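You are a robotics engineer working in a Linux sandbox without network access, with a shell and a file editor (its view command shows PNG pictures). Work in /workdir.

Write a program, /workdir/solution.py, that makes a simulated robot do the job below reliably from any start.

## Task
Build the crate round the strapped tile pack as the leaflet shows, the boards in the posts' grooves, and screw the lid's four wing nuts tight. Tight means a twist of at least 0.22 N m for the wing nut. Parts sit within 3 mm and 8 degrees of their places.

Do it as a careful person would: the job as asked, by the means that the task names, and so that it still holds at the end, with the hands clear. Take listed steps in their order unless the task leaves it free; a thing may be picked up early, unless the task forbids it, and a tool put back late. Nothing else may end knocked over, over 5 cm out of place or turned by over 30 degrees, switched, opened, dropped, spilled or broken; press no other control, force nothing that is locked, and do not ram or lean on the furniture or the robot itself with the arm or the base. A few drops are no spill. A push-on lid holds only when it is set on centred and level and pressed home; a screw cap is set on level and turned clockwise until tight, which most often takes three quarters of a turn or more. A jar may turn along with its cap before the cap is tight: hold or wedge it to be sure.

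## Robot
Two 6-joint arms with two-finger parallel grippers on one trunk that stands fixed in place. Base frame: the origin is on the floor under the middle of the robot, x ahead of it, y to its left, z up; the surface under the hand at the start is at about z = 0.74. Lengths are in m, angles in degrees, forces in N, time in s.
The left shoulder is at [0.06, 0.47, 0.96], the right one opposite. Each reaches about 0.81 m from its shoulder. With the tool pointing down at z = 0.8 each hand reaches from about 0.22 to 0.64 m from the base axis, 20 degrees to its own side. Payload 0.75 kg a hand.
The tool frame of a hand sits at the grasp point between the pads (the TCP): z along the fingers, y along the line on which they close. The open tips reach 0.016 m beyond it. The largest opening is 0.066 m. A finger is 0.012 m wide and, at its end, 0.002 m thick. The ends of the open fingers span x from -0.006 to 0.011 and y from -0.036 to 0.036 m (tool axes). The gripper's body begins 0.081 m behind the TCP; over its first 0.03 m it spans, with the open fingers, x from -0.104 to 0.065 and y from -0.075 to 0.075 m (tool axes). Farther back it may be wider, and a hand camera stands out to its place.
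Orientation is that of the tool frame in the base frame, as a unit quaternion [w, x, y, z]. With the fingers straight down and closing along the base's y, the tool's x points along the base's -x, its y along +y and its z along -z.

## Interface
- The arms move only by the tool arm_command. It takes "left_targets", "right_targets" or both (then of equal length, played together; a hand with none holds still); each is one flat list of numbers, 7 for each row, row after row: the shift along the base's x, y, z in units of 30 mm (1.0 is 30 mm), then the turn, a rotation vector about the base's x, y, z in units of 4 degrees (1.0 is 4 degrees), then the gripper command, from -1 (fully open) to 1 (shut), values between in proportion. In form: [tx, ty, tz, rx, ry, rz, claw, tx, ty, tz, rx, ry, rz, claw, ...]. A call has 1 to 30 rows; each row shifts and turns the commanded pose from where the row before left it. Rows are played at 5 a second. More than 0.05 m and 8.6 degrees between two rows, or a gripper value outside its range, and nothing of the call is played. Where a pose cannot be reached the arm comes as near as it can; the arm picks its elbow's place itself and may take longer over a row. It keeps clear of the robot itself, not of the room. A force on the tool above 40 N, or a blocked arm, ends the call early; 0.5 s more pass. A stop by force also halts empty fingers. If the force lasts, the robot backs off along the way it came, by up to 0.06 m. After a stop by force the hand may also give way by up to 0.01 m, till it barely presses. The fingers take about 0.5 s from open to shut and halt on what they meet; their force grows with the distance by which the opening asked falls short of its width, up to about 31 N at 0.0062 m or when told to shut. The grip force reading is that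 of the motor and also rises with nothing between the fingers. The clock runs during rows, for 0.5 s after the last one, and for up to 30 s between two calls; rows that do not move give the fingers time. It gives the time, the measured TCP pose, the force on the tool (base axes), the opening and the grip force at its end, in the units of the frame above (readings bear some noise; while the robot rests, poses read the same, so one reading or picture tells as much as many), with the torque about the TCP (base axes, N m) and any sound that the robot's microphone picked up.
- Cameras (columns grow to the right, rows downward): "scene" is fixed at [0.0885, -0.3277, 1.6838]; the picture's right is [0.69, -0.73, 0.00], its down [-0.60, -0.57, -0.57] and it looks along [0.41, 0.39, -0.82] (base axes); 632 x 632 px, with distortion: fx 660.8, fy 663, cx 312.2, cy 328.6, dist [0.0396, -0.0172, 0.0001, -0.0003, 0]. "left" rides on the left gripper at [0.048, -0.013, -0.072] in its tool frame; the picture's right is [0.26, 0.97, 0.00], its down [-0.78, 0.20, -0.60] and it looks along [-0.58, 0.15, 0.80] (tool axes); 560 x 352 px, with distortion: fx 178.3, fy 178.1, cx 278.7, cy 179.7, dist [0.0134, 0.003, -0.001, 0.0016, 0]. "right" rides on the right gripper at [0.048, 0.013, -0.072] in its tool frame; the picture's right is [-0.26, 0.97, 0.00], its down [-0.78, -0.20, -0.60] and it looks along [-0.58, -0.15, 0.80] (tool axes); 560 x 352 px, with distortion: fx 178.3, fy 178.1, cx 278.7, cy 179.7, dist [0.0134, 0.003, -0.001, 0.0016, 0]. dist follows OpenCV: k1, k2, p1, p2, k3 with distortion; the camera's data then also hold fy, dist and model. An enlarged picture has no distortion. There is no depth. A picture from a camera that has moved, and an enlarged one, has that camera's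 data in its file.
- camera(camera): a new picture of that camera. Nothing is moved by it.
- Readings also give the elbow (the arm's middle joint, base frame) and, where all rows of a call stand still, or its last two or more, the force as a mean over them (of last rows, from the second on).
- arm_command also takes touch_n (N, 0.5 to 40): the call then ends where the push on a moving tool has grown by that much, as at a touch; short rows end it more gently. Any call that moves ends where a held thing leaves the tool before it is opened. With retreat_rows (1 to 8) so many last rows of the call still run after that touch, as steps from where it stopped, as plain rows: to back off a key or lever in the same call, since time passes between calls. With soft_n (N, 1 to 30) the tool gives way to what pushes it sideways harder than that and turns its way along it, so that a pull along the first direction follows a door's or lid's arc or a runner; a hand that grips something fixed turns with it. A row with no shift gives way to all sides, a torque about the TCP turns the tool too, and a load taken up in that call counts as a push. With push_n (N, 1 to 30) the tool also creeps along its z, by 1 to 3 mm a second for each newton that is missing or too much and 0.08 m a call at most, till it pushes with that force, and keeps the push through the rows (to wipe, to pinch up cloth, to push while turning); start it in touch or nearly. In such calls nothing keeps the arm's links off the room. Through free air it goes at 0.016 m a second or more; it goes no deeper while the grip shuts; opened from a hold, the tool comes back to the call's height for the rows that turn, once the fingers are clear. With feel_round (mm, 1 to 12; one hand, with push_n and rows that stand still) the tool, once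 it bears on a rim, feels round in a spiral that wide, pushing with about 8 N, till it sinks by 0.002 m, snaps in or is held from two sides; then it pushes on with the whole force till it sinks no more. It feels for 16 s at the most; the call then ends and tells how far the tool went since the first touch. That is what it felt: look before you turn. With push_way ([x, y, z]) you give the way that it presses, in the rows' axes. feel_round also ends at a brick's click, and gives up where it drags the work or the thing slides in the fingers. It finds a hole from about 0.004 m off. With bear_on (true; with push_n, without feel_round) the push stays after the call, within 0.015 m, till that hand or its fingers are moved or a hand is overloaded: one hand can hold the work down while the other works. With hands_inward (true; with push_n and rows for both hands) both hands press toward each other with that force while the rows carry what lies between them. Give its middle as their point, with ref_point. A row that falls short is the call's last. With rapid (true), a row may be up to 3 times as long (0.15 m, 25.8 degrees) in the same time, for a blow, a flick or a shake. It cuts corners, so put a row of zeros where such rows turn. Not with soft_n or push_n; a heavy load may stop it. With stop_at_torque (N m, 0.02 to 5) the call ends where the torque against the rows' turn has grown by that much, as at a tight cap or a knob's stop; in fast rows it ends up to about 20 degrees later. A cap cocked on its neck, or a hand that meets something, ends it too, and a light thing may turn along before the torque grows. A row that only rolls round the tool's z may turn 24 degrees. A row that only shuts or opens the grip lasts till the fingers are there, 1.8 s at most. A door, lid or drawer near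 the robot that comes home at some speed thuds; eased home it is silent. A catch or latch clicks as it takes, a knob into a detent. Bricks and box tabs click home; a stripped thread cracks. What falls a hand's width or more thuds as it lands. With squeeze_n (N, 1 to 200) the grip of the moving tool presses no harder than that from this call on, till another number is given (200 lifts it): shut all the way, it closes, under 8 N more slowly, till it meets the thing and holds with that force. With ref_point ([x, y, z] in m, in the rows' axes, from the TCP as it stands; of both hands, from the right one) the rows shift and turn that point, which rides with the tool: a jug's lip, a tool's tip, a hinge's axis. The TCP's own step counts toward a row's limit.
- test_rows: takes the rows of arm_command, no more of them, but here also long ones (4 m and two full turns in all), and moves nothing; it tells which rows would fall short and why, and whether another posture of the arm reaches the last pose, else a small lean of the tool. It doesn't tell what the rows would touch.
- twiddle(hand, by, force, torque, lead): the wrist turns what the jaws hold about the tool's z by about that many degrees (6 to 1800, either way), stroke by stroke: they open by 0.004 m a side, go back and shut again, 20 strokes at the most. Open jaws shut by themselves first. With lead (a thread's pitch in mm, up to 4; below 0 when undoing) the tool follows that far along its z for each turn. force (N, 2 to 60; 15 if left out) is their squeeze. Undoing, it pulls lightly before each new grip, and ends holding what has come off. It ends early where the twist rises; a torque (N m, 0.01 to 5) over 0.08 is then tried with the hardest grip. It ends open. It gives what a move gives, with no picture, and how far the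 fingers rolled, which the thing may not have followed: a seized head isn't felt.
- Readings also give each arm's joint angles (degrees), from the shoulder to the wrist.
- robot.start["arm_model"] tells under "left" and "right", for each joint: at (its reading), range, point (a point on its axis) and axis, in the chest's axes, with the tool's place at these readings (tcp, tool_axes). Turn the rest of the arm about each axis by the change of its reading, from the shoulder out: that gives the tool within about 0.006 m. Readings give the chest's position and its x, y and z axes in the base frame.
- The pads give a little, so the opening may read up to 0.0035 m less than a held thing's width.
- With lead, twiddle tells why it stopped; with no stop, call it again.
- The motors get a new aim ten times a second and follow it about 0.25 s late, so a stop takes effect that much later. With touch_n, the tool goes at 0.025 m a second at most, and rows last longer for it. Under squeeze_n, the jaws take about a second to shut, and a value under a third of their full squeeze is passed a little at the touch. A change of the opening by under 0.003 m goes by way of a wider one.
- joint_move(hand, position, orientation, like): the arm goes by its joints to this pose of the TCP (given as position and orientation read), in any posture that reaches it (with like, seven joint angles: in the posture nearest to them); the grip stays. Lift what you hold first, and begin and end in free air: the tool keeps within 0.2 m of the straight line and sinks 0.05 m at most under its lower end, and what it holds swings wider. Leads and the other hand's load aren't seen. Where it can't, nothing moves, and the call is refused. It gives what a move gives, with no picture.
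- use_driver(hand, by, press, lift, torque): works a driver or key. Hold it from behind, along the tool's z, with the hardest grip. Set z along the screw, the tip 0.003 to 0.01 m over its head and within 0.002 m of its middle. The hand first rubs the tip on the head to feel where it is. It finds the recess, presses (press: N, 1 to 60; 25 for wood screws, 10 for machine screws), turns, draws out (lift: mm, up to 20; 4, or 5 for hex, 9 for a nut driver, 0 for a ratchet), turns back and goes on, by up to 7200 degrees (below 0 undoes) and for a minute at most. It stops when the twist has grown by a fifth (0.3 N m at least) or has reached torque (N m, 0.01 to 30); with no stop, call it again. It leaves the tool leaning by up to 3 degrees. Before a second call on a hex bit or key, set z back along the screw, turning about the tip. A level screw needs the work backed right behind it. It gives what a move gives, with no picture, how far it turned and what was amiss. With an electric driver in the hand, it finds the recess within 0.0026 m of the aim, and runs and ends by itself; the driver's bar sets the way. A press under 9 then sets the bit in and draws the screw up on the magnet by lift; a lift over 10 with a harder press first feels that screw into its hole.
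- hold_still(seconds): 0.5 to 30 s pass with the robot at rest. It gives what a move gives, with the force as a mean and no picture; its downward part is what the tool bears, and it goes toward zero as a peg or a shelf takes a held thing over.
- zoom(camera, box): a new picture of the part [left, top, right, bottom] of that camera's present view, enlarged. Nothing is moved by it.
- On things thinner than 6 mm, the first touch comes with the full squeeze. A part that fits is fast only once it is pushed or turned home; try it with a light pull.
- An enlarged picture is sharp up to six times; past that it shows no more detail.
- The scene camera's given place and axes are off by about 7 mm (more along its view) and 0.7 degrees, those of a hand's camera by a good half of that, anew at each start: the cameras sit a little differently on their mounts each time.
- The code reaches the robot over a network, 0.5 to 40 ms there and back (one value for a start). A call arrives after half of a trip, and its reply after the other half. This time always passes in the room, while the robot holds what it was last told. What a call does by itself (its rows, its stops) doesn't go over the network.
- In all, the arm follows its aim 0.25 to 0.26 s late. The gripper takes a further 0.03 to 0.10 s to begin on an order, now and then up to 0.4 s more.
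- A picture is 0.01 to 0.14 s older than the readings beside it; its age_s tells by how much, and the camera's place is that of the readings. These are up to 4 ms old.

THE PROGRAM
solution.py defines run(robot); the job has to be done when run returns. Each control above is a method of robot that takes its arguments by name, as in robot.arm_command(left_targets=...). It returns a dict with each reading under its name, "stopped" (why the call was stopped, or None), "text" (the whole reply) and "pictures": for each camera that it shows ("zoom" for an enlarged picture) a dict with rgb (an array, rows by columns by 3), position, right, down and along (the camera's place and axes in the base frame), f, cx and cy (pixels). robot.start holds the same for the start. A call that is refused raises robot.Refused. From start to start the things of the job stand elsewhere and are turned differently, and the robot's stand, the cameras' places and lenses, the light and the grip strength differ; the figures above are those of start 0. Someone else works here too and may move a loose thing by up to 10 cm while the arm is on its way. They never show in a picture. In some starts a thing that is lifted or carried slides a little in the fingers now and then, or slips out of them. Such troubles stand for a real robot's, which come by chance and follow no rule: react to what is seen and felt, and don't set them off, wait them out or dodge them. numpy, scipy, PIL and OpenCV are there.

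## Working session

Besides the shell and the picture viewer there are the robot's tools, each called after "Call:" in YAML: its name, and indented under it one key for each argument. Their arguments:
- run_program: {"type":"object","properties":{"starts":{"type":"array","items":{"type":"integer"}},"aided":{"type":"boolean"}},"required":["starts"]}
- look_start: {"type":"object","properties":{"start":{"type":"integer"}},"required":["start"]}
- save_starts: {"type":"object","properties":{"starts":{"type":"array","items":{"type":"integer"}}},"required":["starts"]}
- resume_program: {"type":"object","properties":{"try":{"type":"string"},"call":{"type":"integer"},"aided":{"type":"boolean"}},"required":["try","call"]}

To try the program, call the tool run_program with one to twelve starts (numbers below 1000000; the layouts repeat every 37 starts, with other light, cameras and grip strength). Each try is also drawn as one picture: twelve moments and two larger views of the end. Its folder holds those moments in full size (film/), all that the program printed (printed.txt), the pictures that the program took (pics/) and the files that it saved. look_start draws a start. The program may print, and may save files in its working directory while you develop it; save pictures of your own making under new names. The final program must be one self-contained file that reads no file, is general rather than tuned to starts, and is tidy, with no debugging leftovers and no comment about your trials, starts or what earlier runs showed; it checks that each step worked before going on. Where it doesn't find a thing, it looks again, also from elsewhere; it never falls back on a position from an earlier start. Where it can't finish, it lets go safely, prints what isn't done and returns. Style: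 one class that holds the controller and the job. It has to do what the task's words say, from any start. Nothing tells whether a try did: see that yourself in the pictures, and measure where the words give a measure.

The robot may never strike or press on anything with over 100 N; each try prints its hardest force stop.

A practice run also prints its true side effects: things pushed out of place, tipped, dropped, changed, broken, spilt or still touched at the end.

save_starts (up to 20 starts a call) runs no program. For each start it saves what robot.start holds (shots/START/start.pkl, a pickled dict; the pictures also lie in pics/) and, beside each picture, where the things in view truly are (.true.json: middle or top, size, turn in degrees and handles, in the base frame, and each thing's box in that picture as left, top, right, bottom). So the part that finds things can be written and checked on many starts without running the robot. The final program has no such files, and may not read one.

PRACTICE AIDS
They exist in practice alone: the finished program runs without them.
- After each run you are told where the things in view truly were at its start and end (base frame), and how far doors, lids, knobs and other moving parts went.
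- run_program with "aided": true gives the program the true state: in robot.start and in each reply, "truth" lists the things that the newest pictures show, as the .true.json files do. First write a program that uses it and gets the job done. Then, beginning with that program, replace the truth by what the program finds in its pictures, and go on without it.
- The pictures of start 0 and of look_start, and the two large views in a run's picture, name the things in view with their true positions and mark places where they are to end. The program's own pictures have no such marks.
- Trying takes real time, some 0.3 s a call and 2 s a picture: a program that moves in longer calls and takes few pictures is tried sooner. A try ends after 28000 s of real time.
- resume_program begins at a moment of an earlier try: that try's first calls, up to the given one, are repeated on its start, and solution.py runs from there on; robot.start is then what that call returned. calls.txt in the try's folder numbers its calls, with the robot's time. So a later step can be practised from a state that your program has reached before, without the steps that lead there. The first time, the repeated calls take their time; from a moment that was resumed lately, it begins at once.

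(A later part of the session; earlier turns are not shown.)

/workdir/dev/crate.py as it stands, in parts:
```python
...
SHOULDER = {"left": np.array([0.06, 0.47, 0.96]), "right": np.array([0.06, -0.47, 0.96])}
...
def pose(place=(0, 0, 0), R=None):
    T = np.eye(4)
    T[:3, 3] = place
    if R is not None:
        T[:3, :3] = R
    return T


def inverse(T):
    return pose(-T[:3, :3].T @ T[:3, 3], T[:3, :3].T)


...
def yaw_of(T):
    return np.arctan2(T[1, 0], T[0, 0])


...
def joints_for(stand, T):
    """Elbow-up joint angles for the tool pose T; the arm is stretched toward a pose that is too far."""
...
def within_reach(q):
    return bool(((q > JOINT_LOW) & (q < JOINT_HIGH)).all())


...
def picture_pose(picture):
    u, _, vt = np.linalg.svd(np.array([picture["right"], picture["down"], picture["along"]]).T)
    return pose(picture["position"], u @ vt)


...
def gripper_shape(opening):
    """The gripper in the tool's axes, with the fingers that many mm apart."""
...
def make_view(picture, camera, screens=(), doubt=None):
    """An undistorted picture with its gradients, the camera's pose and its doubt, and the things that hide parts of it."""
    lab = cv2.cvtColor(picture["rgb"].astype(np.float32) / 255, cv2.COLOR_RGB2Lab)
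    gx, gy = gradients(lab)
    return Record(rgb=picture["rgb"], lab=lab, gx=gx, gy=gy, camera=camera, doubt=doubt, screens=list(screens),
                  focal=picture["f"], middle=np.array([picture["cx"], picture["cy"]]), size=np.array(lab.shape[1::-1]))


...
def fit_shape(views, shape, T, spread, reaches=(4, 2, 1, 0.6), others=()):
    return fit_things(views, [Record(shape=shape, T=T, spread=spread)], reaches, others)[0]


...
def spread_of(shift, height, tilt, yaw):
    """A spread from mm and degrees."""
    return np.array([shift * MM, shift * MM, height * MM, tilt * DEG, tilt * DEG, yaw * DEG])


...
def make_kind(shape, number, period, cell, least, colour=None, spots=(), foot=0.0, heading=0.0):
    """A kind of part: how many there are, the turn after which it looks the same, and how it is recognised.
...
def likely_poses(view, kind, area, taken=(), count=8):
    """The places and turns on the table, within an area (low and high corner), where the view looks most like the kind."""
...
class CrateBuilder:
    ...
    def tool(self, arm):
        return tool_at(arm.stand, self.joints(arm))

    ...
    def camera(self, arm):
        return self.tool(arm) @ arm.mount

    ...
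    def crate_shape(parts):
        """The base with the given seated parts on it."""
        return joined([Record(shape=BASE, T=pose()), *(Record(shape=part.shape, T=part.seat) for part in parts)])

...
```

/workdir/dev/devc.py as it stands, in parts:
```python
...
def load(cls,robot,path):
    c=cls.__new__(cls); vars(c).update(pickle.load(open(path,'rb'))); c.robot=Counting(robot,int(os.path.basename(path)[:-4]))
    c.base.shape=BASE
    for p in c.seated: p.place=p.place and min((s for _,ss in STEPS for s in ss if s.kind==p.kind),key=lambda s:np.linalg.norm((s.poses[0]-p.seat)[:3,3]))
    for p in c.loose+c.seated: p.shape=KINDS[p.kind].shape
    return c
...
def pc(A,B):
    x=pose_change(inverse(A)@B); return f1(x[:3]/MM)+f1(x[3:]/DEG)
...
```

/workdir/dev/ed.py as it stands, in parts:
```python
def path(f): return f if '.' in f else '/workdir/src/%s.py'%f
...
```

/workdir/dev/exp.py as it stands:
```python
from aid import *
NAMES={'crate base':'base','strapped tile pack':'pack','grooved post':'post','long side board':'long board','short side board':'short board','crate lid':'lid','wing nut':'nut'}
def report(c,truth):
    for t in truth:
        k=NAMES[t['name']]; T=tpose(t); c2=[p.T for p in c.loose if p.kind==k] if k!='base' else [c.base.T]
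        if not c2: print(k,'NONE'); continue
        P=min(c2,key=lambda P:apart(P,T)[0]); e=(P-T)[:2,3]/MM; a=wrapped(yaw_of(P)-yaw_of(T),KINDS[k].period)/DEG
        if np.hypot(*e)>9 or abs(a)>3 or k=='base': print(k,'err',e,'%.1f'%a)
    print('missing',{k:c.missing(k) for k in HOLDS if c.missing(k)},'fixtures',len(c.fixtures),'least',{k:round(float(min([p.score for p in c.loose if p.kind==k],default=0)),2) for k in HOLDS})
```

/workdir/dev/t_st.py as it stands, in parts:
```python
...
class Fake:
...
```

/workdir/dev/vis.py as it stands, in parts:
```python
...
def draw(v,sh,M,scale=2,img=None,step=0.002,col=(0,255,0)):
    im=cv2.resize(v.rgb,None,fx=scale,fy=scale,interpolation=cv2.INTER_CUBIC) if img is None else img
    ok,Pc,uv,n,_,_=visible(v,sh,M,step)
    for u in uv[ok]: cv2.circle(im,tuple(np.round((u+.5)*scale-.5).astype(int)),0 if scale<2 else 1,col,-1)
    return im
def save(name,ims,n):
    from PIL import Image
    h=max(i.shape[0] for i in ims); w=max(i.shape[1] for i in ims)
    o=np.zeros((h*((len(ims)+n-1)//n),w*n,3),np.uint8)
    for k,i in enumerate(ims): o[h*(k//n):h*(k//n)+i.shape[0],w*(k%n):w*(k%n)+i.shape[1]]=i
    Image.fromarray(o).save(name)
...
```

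```bash
cd /workdir/runs; for r in 044_start{22,23,24,27,28}; do echo == $r; grep -h "stroke\|tight\|hold \|TROUBLE\|PLAN nut" $r/log.txt | grep -v "q5 14[345] twist -\?0.[01]" | sed 's/stopped in row.*//' | cut -c1-100 | head -60; done 2>&1 | head -190
```

```text
== 044_start22
743 895s PLAN nut right tilt 0 [-75.  55. 140.] from [ 603.4 -442.8] short 0 cost 2.5
841 1074s stroke [-0.2 -1.7 20.5] q5 53 twist 0.05 gap 27.4 
843 1076s stroke [-0.2 -1.7 20.5] q5 53 twist 0.31 gap 27.3 
844 1077s stroke [-0.3 -1.7 20.5] q5 54 twist 0.57 gap 27.3 
844 1077s tight 0.5675664448478492 0.06804273668573375
850 1080s PLAN nut right tilt 0 [-75. -55. 140.] from [ 480.4 -449.1] short 0 cost 2.5
963 1275s stroke [-0.1 -1.3 20.8] q5 67 twist -0.01 gap 26.4 
965 1277s stroke [-0.8 -1.3 22.3] q5 68 twist 0.07 gap 25.9 
966 1278s stroke [-0.6 -1.2 22.4] q5 70 twist 0.07 gap 26.2 
967 1279s stroke [-0.3 -1.3 22.5] q5 71 twist 0.13 gap 26.3 
968 1280s stroke [-0.3 -1.3 22.5] q5 72 twist 0.40 gap 26.6 
968 1280s tight 0.3994808607869303 0.04058011620055236
995 1321s PLAN nut left tilt 0 [ 75. -55. 140.] from [314.2   2. ] short 0 cost 0.5
1088 1497s stroke [-0.2  0.2 18.8] q5 6 twist 0.03 gap 26.2 
1090 1499s stroke [-1.1  0.8 20.5] q5 8 twist 0.04 gap 25.8 
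1091 1500s stroke [-1.2  0.5 20.7] q5 10 twist 0.02 gap 25.8 
1092 1501s stroke [-1.4  0.4 20.9] q5 12 twist 0.07 gap 25.9 
1093 1502s stroke [-1.5  0.9 21.3] q5 13 twist 0.13 gap 26.0 
1094 1503s stroke [-1.4  1.  21.3] q5 15 twist 0.18 gap 26.6 
1095 1504s stroke [-1.8  1.4 21.4] q5 17 twist 0.18 gap 26.6 
1096 1504s stroke [-1.7  1.6 21.4] q5 18 twist 0.17 gap 27.2 
1097 1505s stroke [-1.1  1.3 21.3] q5 20 twist 0.21 gap 27.3 
1098 1506s stroke [-1.   1.6 21.4] q5 22 twist 0.21 gap 27.4 
1099 1507s stroke [-0.7  1.6 21.5] q5 23 twist 0.23 gap 27.5 
1100 1508s stroke [-0.8  2.1 21.7] q5 25 twist 0.19 gap 27.9 
1101 1509s stroke [-0.3  1.7 21.8] q5 27 twist 0.24 gap 27.8 
1102 1510s stroke [-0.3  2.1 21.8] q5 29 twist 0.22 gap 27.9 
1103 1511s stroke [ 0.4  1.8 21.8] q5 31 twist 0.22 gap 27.4 
1104 1512s stroke [ 0.6  2.  21.8] q5 33 twist 0.27 gap 27.5 
1105 1513s stroke [ 0.8  2.3 21.9] q5 34 twist 0.27 gap 27.6 
1142 1622s TROUBLE the nut does not get tight ['<lambda>', 'fill_seat', 'tighten', 'run_down']
1150 1633s TROUBLE the crate is not where it was ['<lambda>', 'fill_seat', 'tighten', 'measure', 'lo
1172 1676s TROUBLE the left arm has met something ['<lambda>', 'fill_seat', 'tighten', 'run_down', '
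1186 1692s TROUBLE the left arm has met something ['<lambda>', 'fill_seat', 'tighten', 'run_down', '
1200 1707s TROUBLE the left arm has met something ['<lambda>', 'fill_seat', 'tighten', 'run_down', '
== 044_start23
887 1203s TROUBLE no free way for the left arm ['<lambda>', 'fill_seat', 'approach', 'travel']
964 1311s TROUBLE the nut is not where it was ['<lambda>', 'fill_seat', 'within_grasp', 'relay', 'pi
969 1318s TROUBLE the nut is not where it was ['<lambda>', 'fill_seat', 'within_grasp', 'relay', 'pi
978 1329s TROUBLE the nut is not where it was ['<lambda>', 'fill_seat', 'within_grasp', 'relay', 'pi
983 1336s TROUBLE the nut is not where it was ['<lambda>', 'fill_seat', 'within_grasp', 'relay', 'pi
988 1342s TROUBLE the nut is not where it was ['<lambda>', 'fill_seat', 'within_grasp', 'relay', 'pi
== 044_start24
315 412s TROUBLE the post has slid in the fingers ['<lambda>', 'fill_seat', 'enter', 'insist_on_grip
868 1158s TROUBLE the lid has slipped out of the fingers ['<lambda>', 'fill_seat', 'enter', 'errors_
902 1204s TROUBLE the lid is not where it was ['<lambda>', 'fill_seat', 'pick', 'grasp', 'refit', 'l
950 1253s PLAN nut right tilt 0 [-75. -55. 140.] from [ 584.7 -374.4] short 0 cost 2.5
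1049 1435s stroke [ 1.5 -0.2 21.3] q5 33 twist 0.08 gap 26.5 
1051 1436s stroke [ 1.6 -0.1 19.7] q5 33 twist 0.30 gap 26.5 
1052 1437s stroke [ 1.5 -0.4 19.7] q5 35 twist 0.41 gap 26.7 
1052 1437s tight 0.4107817981060641 0.04394093241430528
1079 1474s PLAN nut left tilt 0 [ 75. -55. 140.] from [304.6  29.9] short 0 cost 0.7
1186 1666s stroke [ 1.9  0.6 18.5] q5 -11 twist -0.03 gap 26.4 
1188 1668s stroke [ 1.4  0.9 18.6] q5 -10 twist 0.28 gap 26.3 
1189 1669s stroke [ 1.2  1.  18.5] q5 -9 twist 0.35 gap 26.4 
1190 1670s stroke [ 1.2  1.  18.5] q5 -7 twist 0.38 gap 26.4 
1191 1671s stroke [ 1.2  0.9 18.5] q5 -6 twist 0.43 gap 26.6 
1191 1671s tight 0.4305208813323055 0.07272121334154541
1218 1707s PLAN nut left tilt 0 [ 75.  55. 140.] from [306.   33.5] short 0 cost 0.6
1318 1894s stroke [-0.2  0.5 19.7] q5 7 twist -0.00 gap 26.4 
1320 1896s stroke [-0.4  0.5 19.7] q5 8 twist 0.32 gap 26.4 
1321 1897s stroke [-1.   0.6 19.7] q5 10 twist 0.22 gap 26.9 
1322 1898s stroke [-1.3  0.7 19.9] q5 11 twist 0.39 gap 27.4 
1323 1899s stroke [-1.3  0.7 19.9] q5 13 twist 0.40 gap 27.5 
1323 1899s tight 0.4004211248096509 0.07994569648586365
1350 1936s PLAN nut left tilt 0 [-75.  55. 140.] from [385.   52.6] short 0 cost 0.4
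1443 2108s stroke [-2.3 -0.7 19.8] q5 51 twist 0.05 gap 27.5 
1445 2110s stroke [-2.2 -0.5 20. ] q5 52 twist 0.36 gap 27.0 
1446 2110s stroke [-2.2 -0.5 19.9] q5 52 twist 0.66 gap 27.0 
1446 2110s tight 0.6609406161685052 0.07842356673730827
== 044_start27
663 823s TROUBLE the long board has slid in the fingers ['<lambda>', 'fill_seat', 'enter', 'insist_o
703 883s TROUBLE the long board has slid in the fingers ['<lambda>', 'fill_seat', 'enter', 'insist_o
792 997s PLAN nut right tilt 0 [-75. -55. 140.] from [ 273.2 -488.1] short 0 cost 2.5
884 1171s stroke [ 0.2  2.1 22.4] q5 -4 twist 0.05 gap 26.6 
886 1173s stroke [ 0.   1.3 22.5] q5 -3 twist 0.28 gap 26.6 
887 1174s stroke [ 0.3  1.3 22.5] q5 -1 twist 0.35 gap 26.6 
888 1175s stroke [ 0.3  1.2 22.5] q5 0 twist 0.32 gap 26.8 
889 1176s stroke [ 0.4  1.1 22.5] q5 2 twist 0.39 gap 26.9 
889 1176s tight 0.38900340248424403 0.05464390561424881
895 1178s PLAN nut right tilt 0 [ 75. -55. 140.] from [ 458.7 -543.7] short 0 cost 2.5
989 1352s stroke [ 1.1  0.1 19.2] q5 1 twist 0.01 gap 26.6 
991 1353s stroke [ 0.3 -1.  22.6] q5 2 twist 0.19 gap 26.5 
992 1354s stroke [ 0.4 -0.9 22.6] q5 3 twist 0.42 gap 26.6 
992 1354s tight 0.4202675218245053 0.04896077721146131
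998 1357s PLAN nut right tilt 0 [-75.  55. 140.] from [ 628.9 -471.6] short 0 cost 3.5
1095 1546s stroke [-0.4  0.5 20. ] q5 1 twist 0.01 gap 25.8 
1097 1548s stroke [-0.2  0.5 20.1] q5 2 twist 0.20 gap 26.3 
1098 1549s stroke [-0.3 -0.  21.7] q5 4 twist 0.31 gap 27.1 
1099 1550s stroke [-0.3 -0.2 21.7] q5 5 twist 0.39 gap 27.1 
1099 1550s tight 0.38961673479718856 0.038968077330955864
1113 1568s TROUBLE the nut is not where it was ['<lambda>', 'fill_seat', 'within_grasp', 'relay', 'p
1136 1602s PLAN nut left tilt 0 [ 75.  55. 140.] from [249.9  -0.8] short 0 cost 0.7
1228 1769s stroke [-0.8  1.1 21.5] q5 44 twist 0.01 gap 27.2 
1230 1771s stroke [-0.8  0.9 21.4] q5 44 twist 0.30 gap 27.2 
1231 1772s stroke [-0.7  1.1 21.4] q5 45 twist 0.52 gap 27.6 
1231 1772s tight 0.5181186526715423 0.03837272711156735
== 044_start28
204 272s TROUBLE the pack has slid in the fingers ['<lambda>', 'fill_seat', 'enter', 'insist_on_grip
211 292s TROUBLE the pack has slipped out of the fingers ['empty_hands', 'set_down', 'check_grip', '
836 1119s PLAN nut right tilt 0 [-75.  55. 140.] from [ 401.4 -243. ] short 0 cost 2.5
929 1289s stroke [ 0.6 -0.4 20.5] q5 31 twist -0.01 gap 25.8 
931 1291s stroke [ 0.5 -0.7 20.7] q5 31 twist 0.26 gap 25.8 
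932 1292s stroke [ 0.5 -0.8 20.7] q5 33 twist 0.35 gap 26.3 
933 1293s stroke [ 0.4 -0.8 20.7] q5 34 twist 0.41 gap 26.3 
933 1293s tight 0.40873721920105316 0.08962836594981598
939 1296s PLAN nut right tilt 0 [-75. -55. 140.] from [ 388.7 -353.8] short 0 cost 2.5
1031 1464s stroke [-1.  -1.9 19.3] q5 33 twist 0.12 gap 25.9 
1033 1465s stroke [-1.  -1.8 19.2] q5 34 twist 0.27 gap 26.1 
1034 1466s stroke [-1.  -1.7 19.2] q5 35 twist 0.38 gap 26.1 
1035 1467s stroke [-1.1 -1.7 19.2] q5 37 twist 0.37 gap 26.1 
1036 1468s stroke [-1.2 -1.7 19.4] q5 39 twist 0.40 gap 26.2 
1036 1468s tight 0.39867128081246306 0.0885808015371729
1062 1512s PLAN nut left tilt 0 [ 75.  55. 140.] from [286.5  15.3] short 0 cost 0.5
1119 1611s stroke [-0.   2.2 20.4] q5 146 twist 0.04 gap 26.2 
1155 1692s stroke [ 1.  -2.1 21.5] q5 -2 twist 0.04 gap 25.6 
1157 1694s stroke [ 0.8 -1.1 21.8] q5 -1 twist 0.36 gap 25.7 
1158 1695s stroke [ 0.8 -1.  21.8] q5 -0 twist 0.36 gap 26.0 
1159 1696s stroke [ 0.7 -1.  21.9] q5 2 twist 0.44 gap 26.0 
1159 1696s tight 0.43881949542072335 0.07722118220386207
1184 1733s PLAN nut left tilt 0 [ 75. -55. 140.] from [287.1  16.5] short 0 cost 0.4
1279 1913s stroke [ 0.5  0.9 20.2] q5 -7 twist -0.02 gap 26.4 
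1281 1914s stroke [-0.4  0.9 20.5] q5 -7 twist 0.27 gap 26.3 
1282 1915s stroke [-0.4  0.8 20.5] q5 -6 twist 0.44 gap 26.4 
1282 1915s tight 0.43997135643994506 0.0745504762888348
```

```bash
cd /workdir/runs; sed -n '/1056 1471s/,/1120 1615s/p' 047_start23/log.txt | cut -c1-100; sed -n '/1012 1348s/,/1072 /p' 047_start35/log.txt | cut -c1-100 | head -40;  sed -n '/^846 1167s/,/^975 /p' 047_start0/log.txt | cut -c1-100 | tail -32
```

```text
1056 1471s hold right [-2.4  3.1  1.2][-0.8 -1.   0.4] dz 1.6 F [-2.0, 1.2, 10.3] cost 4.1 [-82. -22
1060 1477s   over [[ 0.  -0.6 -1.7]] [-0.2 -0.2  0.2]
1062 1481s stroke [-0.5  0.8 17.4] q5 145 twist -0.02 gap 21.9 Fo [-0.8, -1.8, 10.8] 
1065 1487s   over [[-1.6  0.3  0.1]] [-0.2  0.1 -0.2]
1066 1488s   over [[ 1.4 -0.5 -1.3]] [ 0.1  0.1 -0.1]
1068 1494s stroke [-2.9 -0.  17.5] q5 145 twist 0.00 gap 21.6 Fo [-1.0, -0.6, 10.9] 
1071 1499s   over [[ 0.2 -0.5 -0.7]] [-0.1 -0.1  0.2]
1073 1504s stroke [-2.8  0.4 17.3] q5 145 twist 0.03 gap 22.2 Fo [-1.0, -2.0, 11.2] 
1076 1510s   over [[ 1.2  0.2 -0. ]] [-0.1 -0.1 -0.1]
1078 1515s stroke [-4.7  0.7 17.5] q5 145 twist 0.09 gap 22.1 Fo [-0.4, 0.0, 10.3] 
1081 1520s   over [[-0.1 -0.7  1.4]] [ 0.1  0.3 -0.1]
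1083 1526s stroke [-2.8  1.7 17.7] q5 146 twist -0.03 gap 21.6 Fo [-1.0, 0.0, 11.0] 
1086 1531s   over [[ 1.5  1.1 -0. ]] [-0.1  0.  -0. ]
1087 1533s   over [[-2.9 -0.  -1.3]] [ 0. -0. -0.]
1088 1535s   over [[-0.4 -0.3  2.3]] [-0.1 -0.1  0.1]
1090 1541s stroke [-0.5  1.6 17.8] q5 146 twist 0.06 gap 21.5 Fo [-0.3, -0.6, 10.2] 
1093 1547s   over [[ 0.3 -0.1 -0.6]] [-0.  -0.3  0.1]
1095 1552s stroke [-2.5  0.6 17.4] q5 146 twist 0.06 gap 22.6 Fo [-0.3, 0.0, 10.4] 
1098 1557s   over [[-1.4 -0.2  0.3]] [ 0.   0.2 -0.1]
1100 1562s stroke [-3.7  1.3 17.4] q5 145 twist 0.10 gap 22.6 Fo [-0.4, -0.6, 10.0] 
1103 1567s   over [[ 1.1  0.3 -0.4]] [-0.  -0.  -0.1]
1105 1572s stroke [-1.9  1.6 17.5] q5 146 twist 0.02 gap 22.4 Fo [-1.0, 0.2, 11.3] 
1108 1578s   over [[ 2.  -0.3 -0.4]] [-0.1 -0.2  0.2]
1109 1579s   over [[-2.5 -0.7  1.8]] [0.3 0.1 0.2]
1110 1581s   over [[ 0.4 -0.  -1.2]] [-0.1  0.2 -0.3]
1113 1598s stroke [-1.3  2.2 17.4] q5 146 twist 0.05 gap 22.2 Fo [-0.6, -0.3, 9.8] 
1116 1604s   over [[-0.7  1.4  0.3]] [-0.1 -0.3  0.2]
1117 1606s   over [[ 0.1 -1.5  0.8]] [ 0.2  0.1 -0.4]
1119 1614s stopped stopped in row 28 (left hand): the torque grew by the amount asked; the commanded
1120 1615s stroke [ 1.8  2.7 17.5] q5 17 twist -0.03 gap 21.4 Fo [-0.3, -4.2, 3.1] stopped in row 28
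1012 1348s hold right [-2.6  4.7 -0.3][-1.  -0.8  1.4] dz 2.4 F [-1.0, -15.6, 13.9] cost 3.8 [ 45. -
1015 1353s   over [[ 1.7  0.5 -3.1]] [ 0.5 -0.1 -0.3]
1016 1355s   over [[ 0.2 -1.2  0.5]] [ 0.2 -0.1  0.1]
1018 1360s stroke [-1.2  1.8 20.5] q5 146 twist -0.02 gap 24.5 Fo [-0.4, -6.4, 13.7] 
1021 1365s   over [[ 0.5  0.2 -0.7]] [ 0.  -0.1 -0.1]
1023 1369s stroke [ 0.3  1.3 20.2] q5 145 twist 0.02 gap 21.5 Fo [-0.4, -2.8, 13.3] 
1026 1375s   over [[0.1 1.2 0.7]] [-0.2 -0.1  0.6]
1028 1380s stroke [-0.4  1.5 19.4] q5 146 twist 0.06 gap 21.4 Fo [0.5, -1.5, 12.5] 
1031 1385s   over [[-0.6 -1.6 -0.5]] [-0.  -0.1 -0.2]
1032 1387s   over [[-0.2  1.  -0.2]] [ 0.3  0.2 -0.2]
1034 1391s stroke [-0.2  3.4 19.3] q5 145 twist 0.07 gap 21.9 Fo [-0.6, -1.1, 13.5] 
1037 1396s   over [[0.5 0.4 0.9]] [-0.2  0.1  0.2]
1039 1400s stroke [-1.5  3.8 18.9] q5 145 twist 0.08 gap 21.9 Fo [-0.1, -0.8, 13.5] 
1042 1406s   over [[-0.  -1.1 -0. ]] [ 0.1 -0.2 -0.1]
1044 1410s stroke [ 0.3  4.3 20.4] q5 145 twist 0.10 gap 21.4 Fo [-0.2, -0.2, 14.2] 
1047 1416s   over [[ 0.2  1.7 -0.8]] [-0.  -0.  -0.2]
1048 1418s   over [[-0.1 -0.2  0.5]] [-0.1 -0.   0.2]
1050 1422s stroke [ 1.5  4.2 20. ] q5 145 twist 0.08 gap 21.2 Fo [-0.1, -0.7, 13.0] 
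1053 1428s   over [[-1.3 -0.2 -0.3]] [-0.3  0.1  0.1]
1055 1432s stroke [ 0.1  3.3 19.7] q5 145 twist 0.11 gap 21.4 Fo [0.5, -0.8, 12.7] 
1058 1438s   over [[ 1.1  0.2 -0.7]] [ 0.4 -0.3 -0.1]
1060 1442s stroke [ 0.9  5.1 19.4] q5 146 twist 0.03 gap 21.8 Fo [-0.6, -0.6, 13.0] 
1063 1447s   over [[ 0.8  0.1 -0.8]] [-0.1  0.3 -0.1]
1066 1464s stroke [ 1.9  4.4 18.2] q5 146 twist 0.07 gap 21.7 Fo [-0.6, 0.8, 12.6] 
1069 1469s   over [[0.1 1.2 1.5]] [-0.1  0.1  0.5]
1071 1480s stopped stopped in row 29 (left hand): the torque grew by the amount asked; the commanded
1072 1481s stroke [ 0.7  1.9 17.1] q5 28 twist 0.05 gap 21.9 Fo [-1.2, 3.2, 3.5] stopped in row 29 (
902 1247s align [[ 0.2  0.  -3. ]]
904 1253s grip left [0.1 0.  1.1][-0.8 -0.1  0. ] 0.57/0.40/115
907 1253s measure [-0. -0. -0.][-0.  0.  0.] 0.05/2 | [ 0.1 -0.3  0.3][-0.5 -0.1  0. ] 0.54/264 | [-
907 1253s align [[ 0.4 -0.1 -3.8]]
911 1260s   over [[ 0.2 -0.4  0.6]] [ 0.6  1.1 -0.3]
913 1265s stroke [ 1.8  2.6 19.4] q5 144 twist 0.05 gap 21.4 Fo [-1.0, -0.3, 0.2] 
916 1271s   over [[-0.7 -0.2 -3.8]] [-0.1 -0.4  0.2]
917 1273s   over [[ 0.3 -0.5 -0.3]] [-0.1  0.3 -0.3]
919 1277s stroke [ 0.2  2.7 18.1] q5 143 twist 0.06 gap 21.8 Fo [-0.2, -0.2, 1.3] 
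923 1283s   over [[-0.4  0.2 -0.2]] [ 0.1 -0.  -0.1]
925 1287s stroke [ 1.3  2.  19.8] q5 143 twist 0.07 gap 21.9 Fo [-1.4, -0.2, 1.5] 
929 1294s   over [[ 0.1  1.  -1.5]] [ 0.5 -0.2 -0.4]
931 1298s stroke [ 1.1  1.4 21.5] q5 143 twist 0.07 gap 21.8 Fo [-0.8, -0.5, 0.8] 
934 1304s   over [[-0.4 -0.1  0.3]] [-0.2  0.1  0.3]
936 1308s stroke [ 0.6  2.3 20. ] q5 144 twist 0.12 gap 21.4 Fo [-0.7, 0.3, -0.4] 
940 1315s   over [[-0.1  0.5 -1.8]] [ 0.3  0.  -0.2]
942 1319s stroke [ 0.3  2.1 21.4] q5 144 twist 0.11 gap 21.3 Fo [0.1, -0.5, -0.2] 
945 1325s   over [[ 0.2 -0.6  0.7]] [-0.1 -0.   0.2]
947 1329s stroke [ 0.6  3.2 19.7] q5 143 twist 0.14 gap 21.4 Fo [0.1, -0.1, -0.4] 
951 1336s   over [[-0.9 -1.3 -0.8]] [ 0.2  0.  -0.4]
952 1337s   over [[-0.7  0.8 -0.9]] [-0.1  0.   0. ]
954 1342s stroke [ 0.7  2.8 20.6] q5 144 twist 0.08 gap 21.9 Fo [-0.9, -0.6, 1.4] 
957 1347s   over [[-0.5 -0.5 -0. ]] [-0.   0.  -0.2]
959 1352s stroke [ 0.3  2.3 20. ] q5 144 twist 0.05 gap 21.7 Fo [0.1, 1.0, 0.5] 
963 1359s   over [[ 0.6  0.5 -1.6]] [ 0.2 -0.   0.1]
966 1373s stroke [-0.5  1.3 19.9] q5 144 twist 0.11 gap 21.8 Fo [0.4, 0.4, 0.4] 
969 1378s   over [[-0.8  0.6  1.1]] [-0.3  0.1  0. ]
971 1386s stopped stopped in row 20 (left hand): the torque grew by the amount asked; the commanded 
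971 1386s stroke [ 0.2  0.7 20.6] q5 -6 twist -0.01 gap 21.8 Fo [-0.1, -0.8, 0.3] stopped in row 20 
973 1388s stroke [ 0.3  0.7 20.5] q5 -5 twist 0.28 gap 21.8 Fo [0.2, 0.6, 0.0] 
974 1388s stroke [ 0.2  0.7 20.5] q5 -4 twist 0.38 gap 21.7 Fo [-0.3, -0.6, -0.9] 
975 1389s stroke [ 0.2  0.6 20.5] q5 -2 twist 0.41 gap 21.8 Fo [0.5, 0.0, 0.5] 
```

```bash
cd /workdir/runs; ls 047_start34/pics | tail -12; ls 047_start34/ck | sort -n | tail -3; tail -12 047_start34/calls.txt | cut -c1-160; cat $(ls 047_start34/pics/*.json | tail -1); cat ../dev/t_st.py | head -40; du -sh /workdir/runs; df -h /workdir | tail -1
```

```text
991_zoom.json
991_zoom.png
995_zoom.json
995_zoom.png
996_zoom.json
996_zoom.png
997_zoom.json
997_zoom.png
998_zoom.json
998_zoom.png
999_zoom.json
999_zoom.png
877.pkl
1031.pkl
1349.pkl
1338 2087.4 s arm_command
1339 2087.4 s zoom
1340 2092.4 s arm_command
1341 2096.7 s arm_command
1342 2096.7 s zoom
1343 2102.6 s arm_command
1344 2106.8 s arm_command
1345 2106.8 s zoom
1346 2112.3 s arm_command
1347 2115.6 s arm_command
1348 2115.7 s zoom
1349 2120.6 s arm_command
{"position": [0.2825, 0.2994, 1.0347], "right": [0.7396, 0.4129, -0.5315], "down": [0.6049, -0.0616, 0.7939], "along": [0.2952, -0.9087, -0.2954], "f": 1058.0, "cx": 45.0, "cy": 205.7, "age_s": 0.045}import sys,glob; from devc import *
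from lay import layout
import lay
class Fake:
    Refused=ValueError
    def __init__(s): s.start=pickle.load(open('/workdir/shots/0/start.pkl','rb'))
def make(s):
    c=Dev(Counting(Fake()))
    for t in layout(s):
        k=NAMES.get(t['name'])
        if k=='base': c.base.T=levelled(tpose(t))
        elif k:
            c.loose.append(Record(kind=k,shape=KINDS[k].shape,T=levelled(tpose(t),KINDS[k].foot)))
            if KINDS[k].foot: c.fixtures.append(Record(shape=RACK,T=levelled(tpose(t))))
    c.front=min(apply(t.T,t.shape.corners)[:,0].min() for t in [c.base,*c.loose])-0.025
    if s==36: c.front=0.33
    return c
def mapim(c,paths=(),S=380):
    im=np.full((300,500,3),255,np.uint8); P=lambda p:(int(280-p[1]*S),int(330-p[0]*S))
    for h in SHOULDER: cv2.circle(im,P(SHOULDER[h]),int(0.562*S),(180,180,255),1)
    def box(t,col,w=1): cv2.polylines(im,[np.array([P(p) for p in apply(t.T,t.shape.corners)[[0,2,6,4]]])],True,col,w)
    for t in c.things(): box(t,(0,0,0))
    for T in paths: box(Record(shape=BASE,T=T),(255,150,0))
    if len(paths): box(Record(shape=BASE,T=paths[-1]),(255,0,0),2)
    cv2.line(im,P((c.front,1)),P((c.front,-1)),(0,200,0)); cv2.rectangle(im,(0,0),(499,299),(0,0,0))
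    return im
if __name__=='__main__':
    ims=[]
    for s in map(int,sys.argv[1:]):
        c=make(s); t=time.time(); ways=c.ways_to_station(); t1=time.time()-t
        for k,way in enumerate(ways[::10]):
            pins=len(way.path)>1 and c.pinches_for(way.path)
            if pins is not None: break
        if not ways: print(s,'NONE'); ims.append(mapim(c)); continue
        print(s,len(ways),k,'%.1fs %.1fs'%(t1,time.time()-t-t1),*[f1([*T[:2,3]/MM,yaw_of(T)/DEG]) for T in (way.path[0],way.path[-1])],'cost %.1f'%way.cost,len(way.hits),pins and ['%.1f'%p.cost for p in pins])
        ims.append(label(mapim(c,way.path[::4]+way.path[-1:]),str(s)))
    save('a.png',ims,4)
15G	/workdir/runs
/dev/vda        252G   16G   66G  20% /
```

```bash
cd /workdir/dev; cat > t_fc.py <<'E'
from devc import *
import json,glob
from t_st import Fake
def pic(c,run,n,arm=None):
    d=json.load(open('%s/pics/%03d_zoom.json'%(run,n))); d['rgb']=np.array(Image.open('%s/pics/%03d_zoom.png'%(run,n)).convert('RGB'))
    P=picture_pose(d)
    best=None
    for a in [arm] if arm else c.arms:
        q=joints_for(pose(SHOULDER[a.hand]),P@inverse(a.stated_mount))
        k=abs(q[3])+3*(not within_reach(q))
        if best is None or k<best[0]: best=(k,a,q)
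    _,a,q=best; a.read=q
    return make_view(d,c.camera(a),[Record(shape=gripper_shape(66),T=c.tool(a))]),a
def lastck(run):
    f=max(glob.glob(run+'/ck/*.pkl'),key=lambda f:int(os.path.basename(f)[:-4])); return load(Dev,Fake(),f)
if __name__=='__main__':
  ims=[]
  for r,ns in (('34',(1333,1336,1339)),('21',(974,977,980)),('23',(1331,1334,1337)),('2',(1091,1094,1097))):
    run='../runs/047_start'+r; c=lastck(run)
    zs=[int(l.split()[0]) for l in open(run+'/calls.txt') if l.split()[-1]=='zoom'][-6:]
    for n in zs[:3]:
        view,a=pic(c,run,n)
        kind = make_kind(c.crate_shape(c.seated), 1, 180, 2.5, 0.33, heading=yaw_of(c.base.T)); place=c.base.T[:2,3]
        lp=likely_poses(view,kind,place+[[-0.13],[0.13]],(),4)
        fits=[fit_shape([view],kind.shape,T,spread_of(8,3,.8,8),(15,7.5,5,2.5,.6)) for T in lp]
        print(r,n,a.hand,[(pc(c.base.T,f.T),'%.2f %.2f'%(f.score,f.count/len(kind.shape.points))) for f in fits[:2]])
        ims.append(draw(view,kind.shape,fits[0].T if fits else c.base.T))
  save('a.png',ims,3)
E
python3 t_fc.py
```

```text
Traceback (most recent call last):
  File "/workdir/dev/t_fc.py", line 22, in <module>
    view,a=pic(c,run,n)
           ~~~^^^^^^^^^
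  File "/workdir/dev/t_fc.py", line 5, in pic
    d=json.load(open('%s/pics/%03d_zoom.json'%(run,n))); d['rgb']=np.array(Image.open('%s/pics/%03d_zoom.png'%(run,n)).convert('RGB'))
                ~~~~^^^^^^^^^^^^^^^^^^^^^^^^^^^^^^^^^^
FileNotFoundError: [Errno 2] No such file or directory: '../runs/047_start34/pics/1333_zoom.json'
```

```bash
cd /workdir/runs; ls 047_start34/pics | sort -n | tail -8; ls 047_start34/pics | sort -n | head -12; ls 047_start34/pics/*.png | wc -l; grep -c zoom 047_start34/calls.txt; grep zoom 047_start34/calls.txt | head -4;  grep zoom 047_start34/calls.txt | tail -4
```

```text
1409_zoom.json
1409_zoom.png
1412_zoom.json
1412_zoom.png
1415_zoom.json
1415_zoom.png
1418_zoom.json
1418_zoom.png
000_left.json
000_left.png
000_right.json
000_right.png
000_scene.json
000_scene.png
001_zoom.json
001_zoom.png
004_zoom.json
004_zoom.png
007_zoom.json
007_zoom.png
540
537
1 0.0 s zoom
4 3.7 s zoom
6 6.9 s zoom
10 14.2 s zoom
1339 2087.4 s zoom
1342 2096.7 s zoom
1345 2106.8 s zoom
1348 2115.7 s zoom
```

```bash
cd /workdir/dev; python3 - <<'E'
s=open('t_fc.py').read()
s=s.replace("def pic(c,run,n,arm=None):\n","""def picno(run,n):
    zs=[int(l.split()[0]) for l in open(run+'/calls.txt') if l.split()[-1]=='zoom']
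    return sorted(int(os.path.basename(f).split('_')[0]) for f in glob.glob(run+'/pics/*_zoom.png'))[zs.index(n)]
def pic(c,run,n,arm=None):
    n=picno(run,n)
""")
open('t_fc.py','w').write(s)
E
python3 t_fc.py
```

```text
34 1333 left [('[10.3 39.1 -0. ][-0.1 -0.5 -5.9]', '0.65 0.08'), ('[78.  36.   2.4][ 1.6 -0.4 -5.9]', '0.17 0.10')]
34 1336 right [('[10.5 39.9  0.2][ 0.2 -0.5 -6. ]', '0.43 0.12'), ('[-35.   83.3  -3.4][  1.    0.4 -77.6]', '0.15 0.09')]
34 1339 left [('[ 9.6 39.6  0.5][ 0.1 -0.4 -5.7]', '0.58 0.10'), ('[-15.2   1.8  -9.1][-2.   1.2 84.1]', '0.20 0.09')]
21 973 left [('[10.5 -4.5  0.2][ 0.3  0.  -6.2]', '0.63 0.12'), ('[  5.8 -50.    0.3][ 2.4 -0.2 -5.9]', '0.18 0.14')]
21 976 right [('[10.9 -3.5  0.6][ 0.2 -0.1 -6.5]', '0.42 0.11'), ('[-7.7 20.2 -0.4][ 0.8 -0.6 83.9]', '0.19 0.10')]
21 979 left [('[10.1 -4.9  0.9][ 0.2  0.2 -6.3]', '0.52 0.11'), ('[-12.5 -23.4  -6.2][ 0.5 -0.4 83.6]', '0.29 0.10')]
23 1331 left [('[ 24.1 -59.9   0.5][-0.7 -0.   8.2]', '0.54 0.08'), ('[-26.5 -67.1   0.7][-0.7  0.9  7.9]', '0.21 0.10')]
23 1334 right [('[ 24.7 -58.    0.2][-0.  -0.5  8.1]', '0.40 0.14'), ('[-53.7 -15.6   5.2][  0.1  -1.  -93.7]', '0.05 0.11')]
23 1337 left [('[ 25.6 -59.7   1.6][-0.7 -0.7  8.4]', '0.41 0.11'), ('[ -5.5 -65.    1.4][-1.2  0.7  7.5]', '0.18 0.11')]
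2 1091 left [('[-6.  -7.9  0.9][-0.1 -0.1 -6. ]', '0.57 0.11'), ('[16.4 12.6  3.8][ 0.2 -0.8 84.3]', '0.17 0.07')]
2 1094 right [('[-4.9 -5.9 -0.6][ 0.2 -0.1 -6.2]', '0.52 0.11'), ('[ 9.9 27.1  3.6][ 0.7  1.  17.2]', '0.11 0.11')]
2 1097 left [('[-5.8 -7.8  0.5][-0.  -0.2 -6. ]', '0.59 0.11'), ('[-99.6 -19.3  -3.9][ 0.3 -0.2 90.3]', '0.11 0.13')]
```

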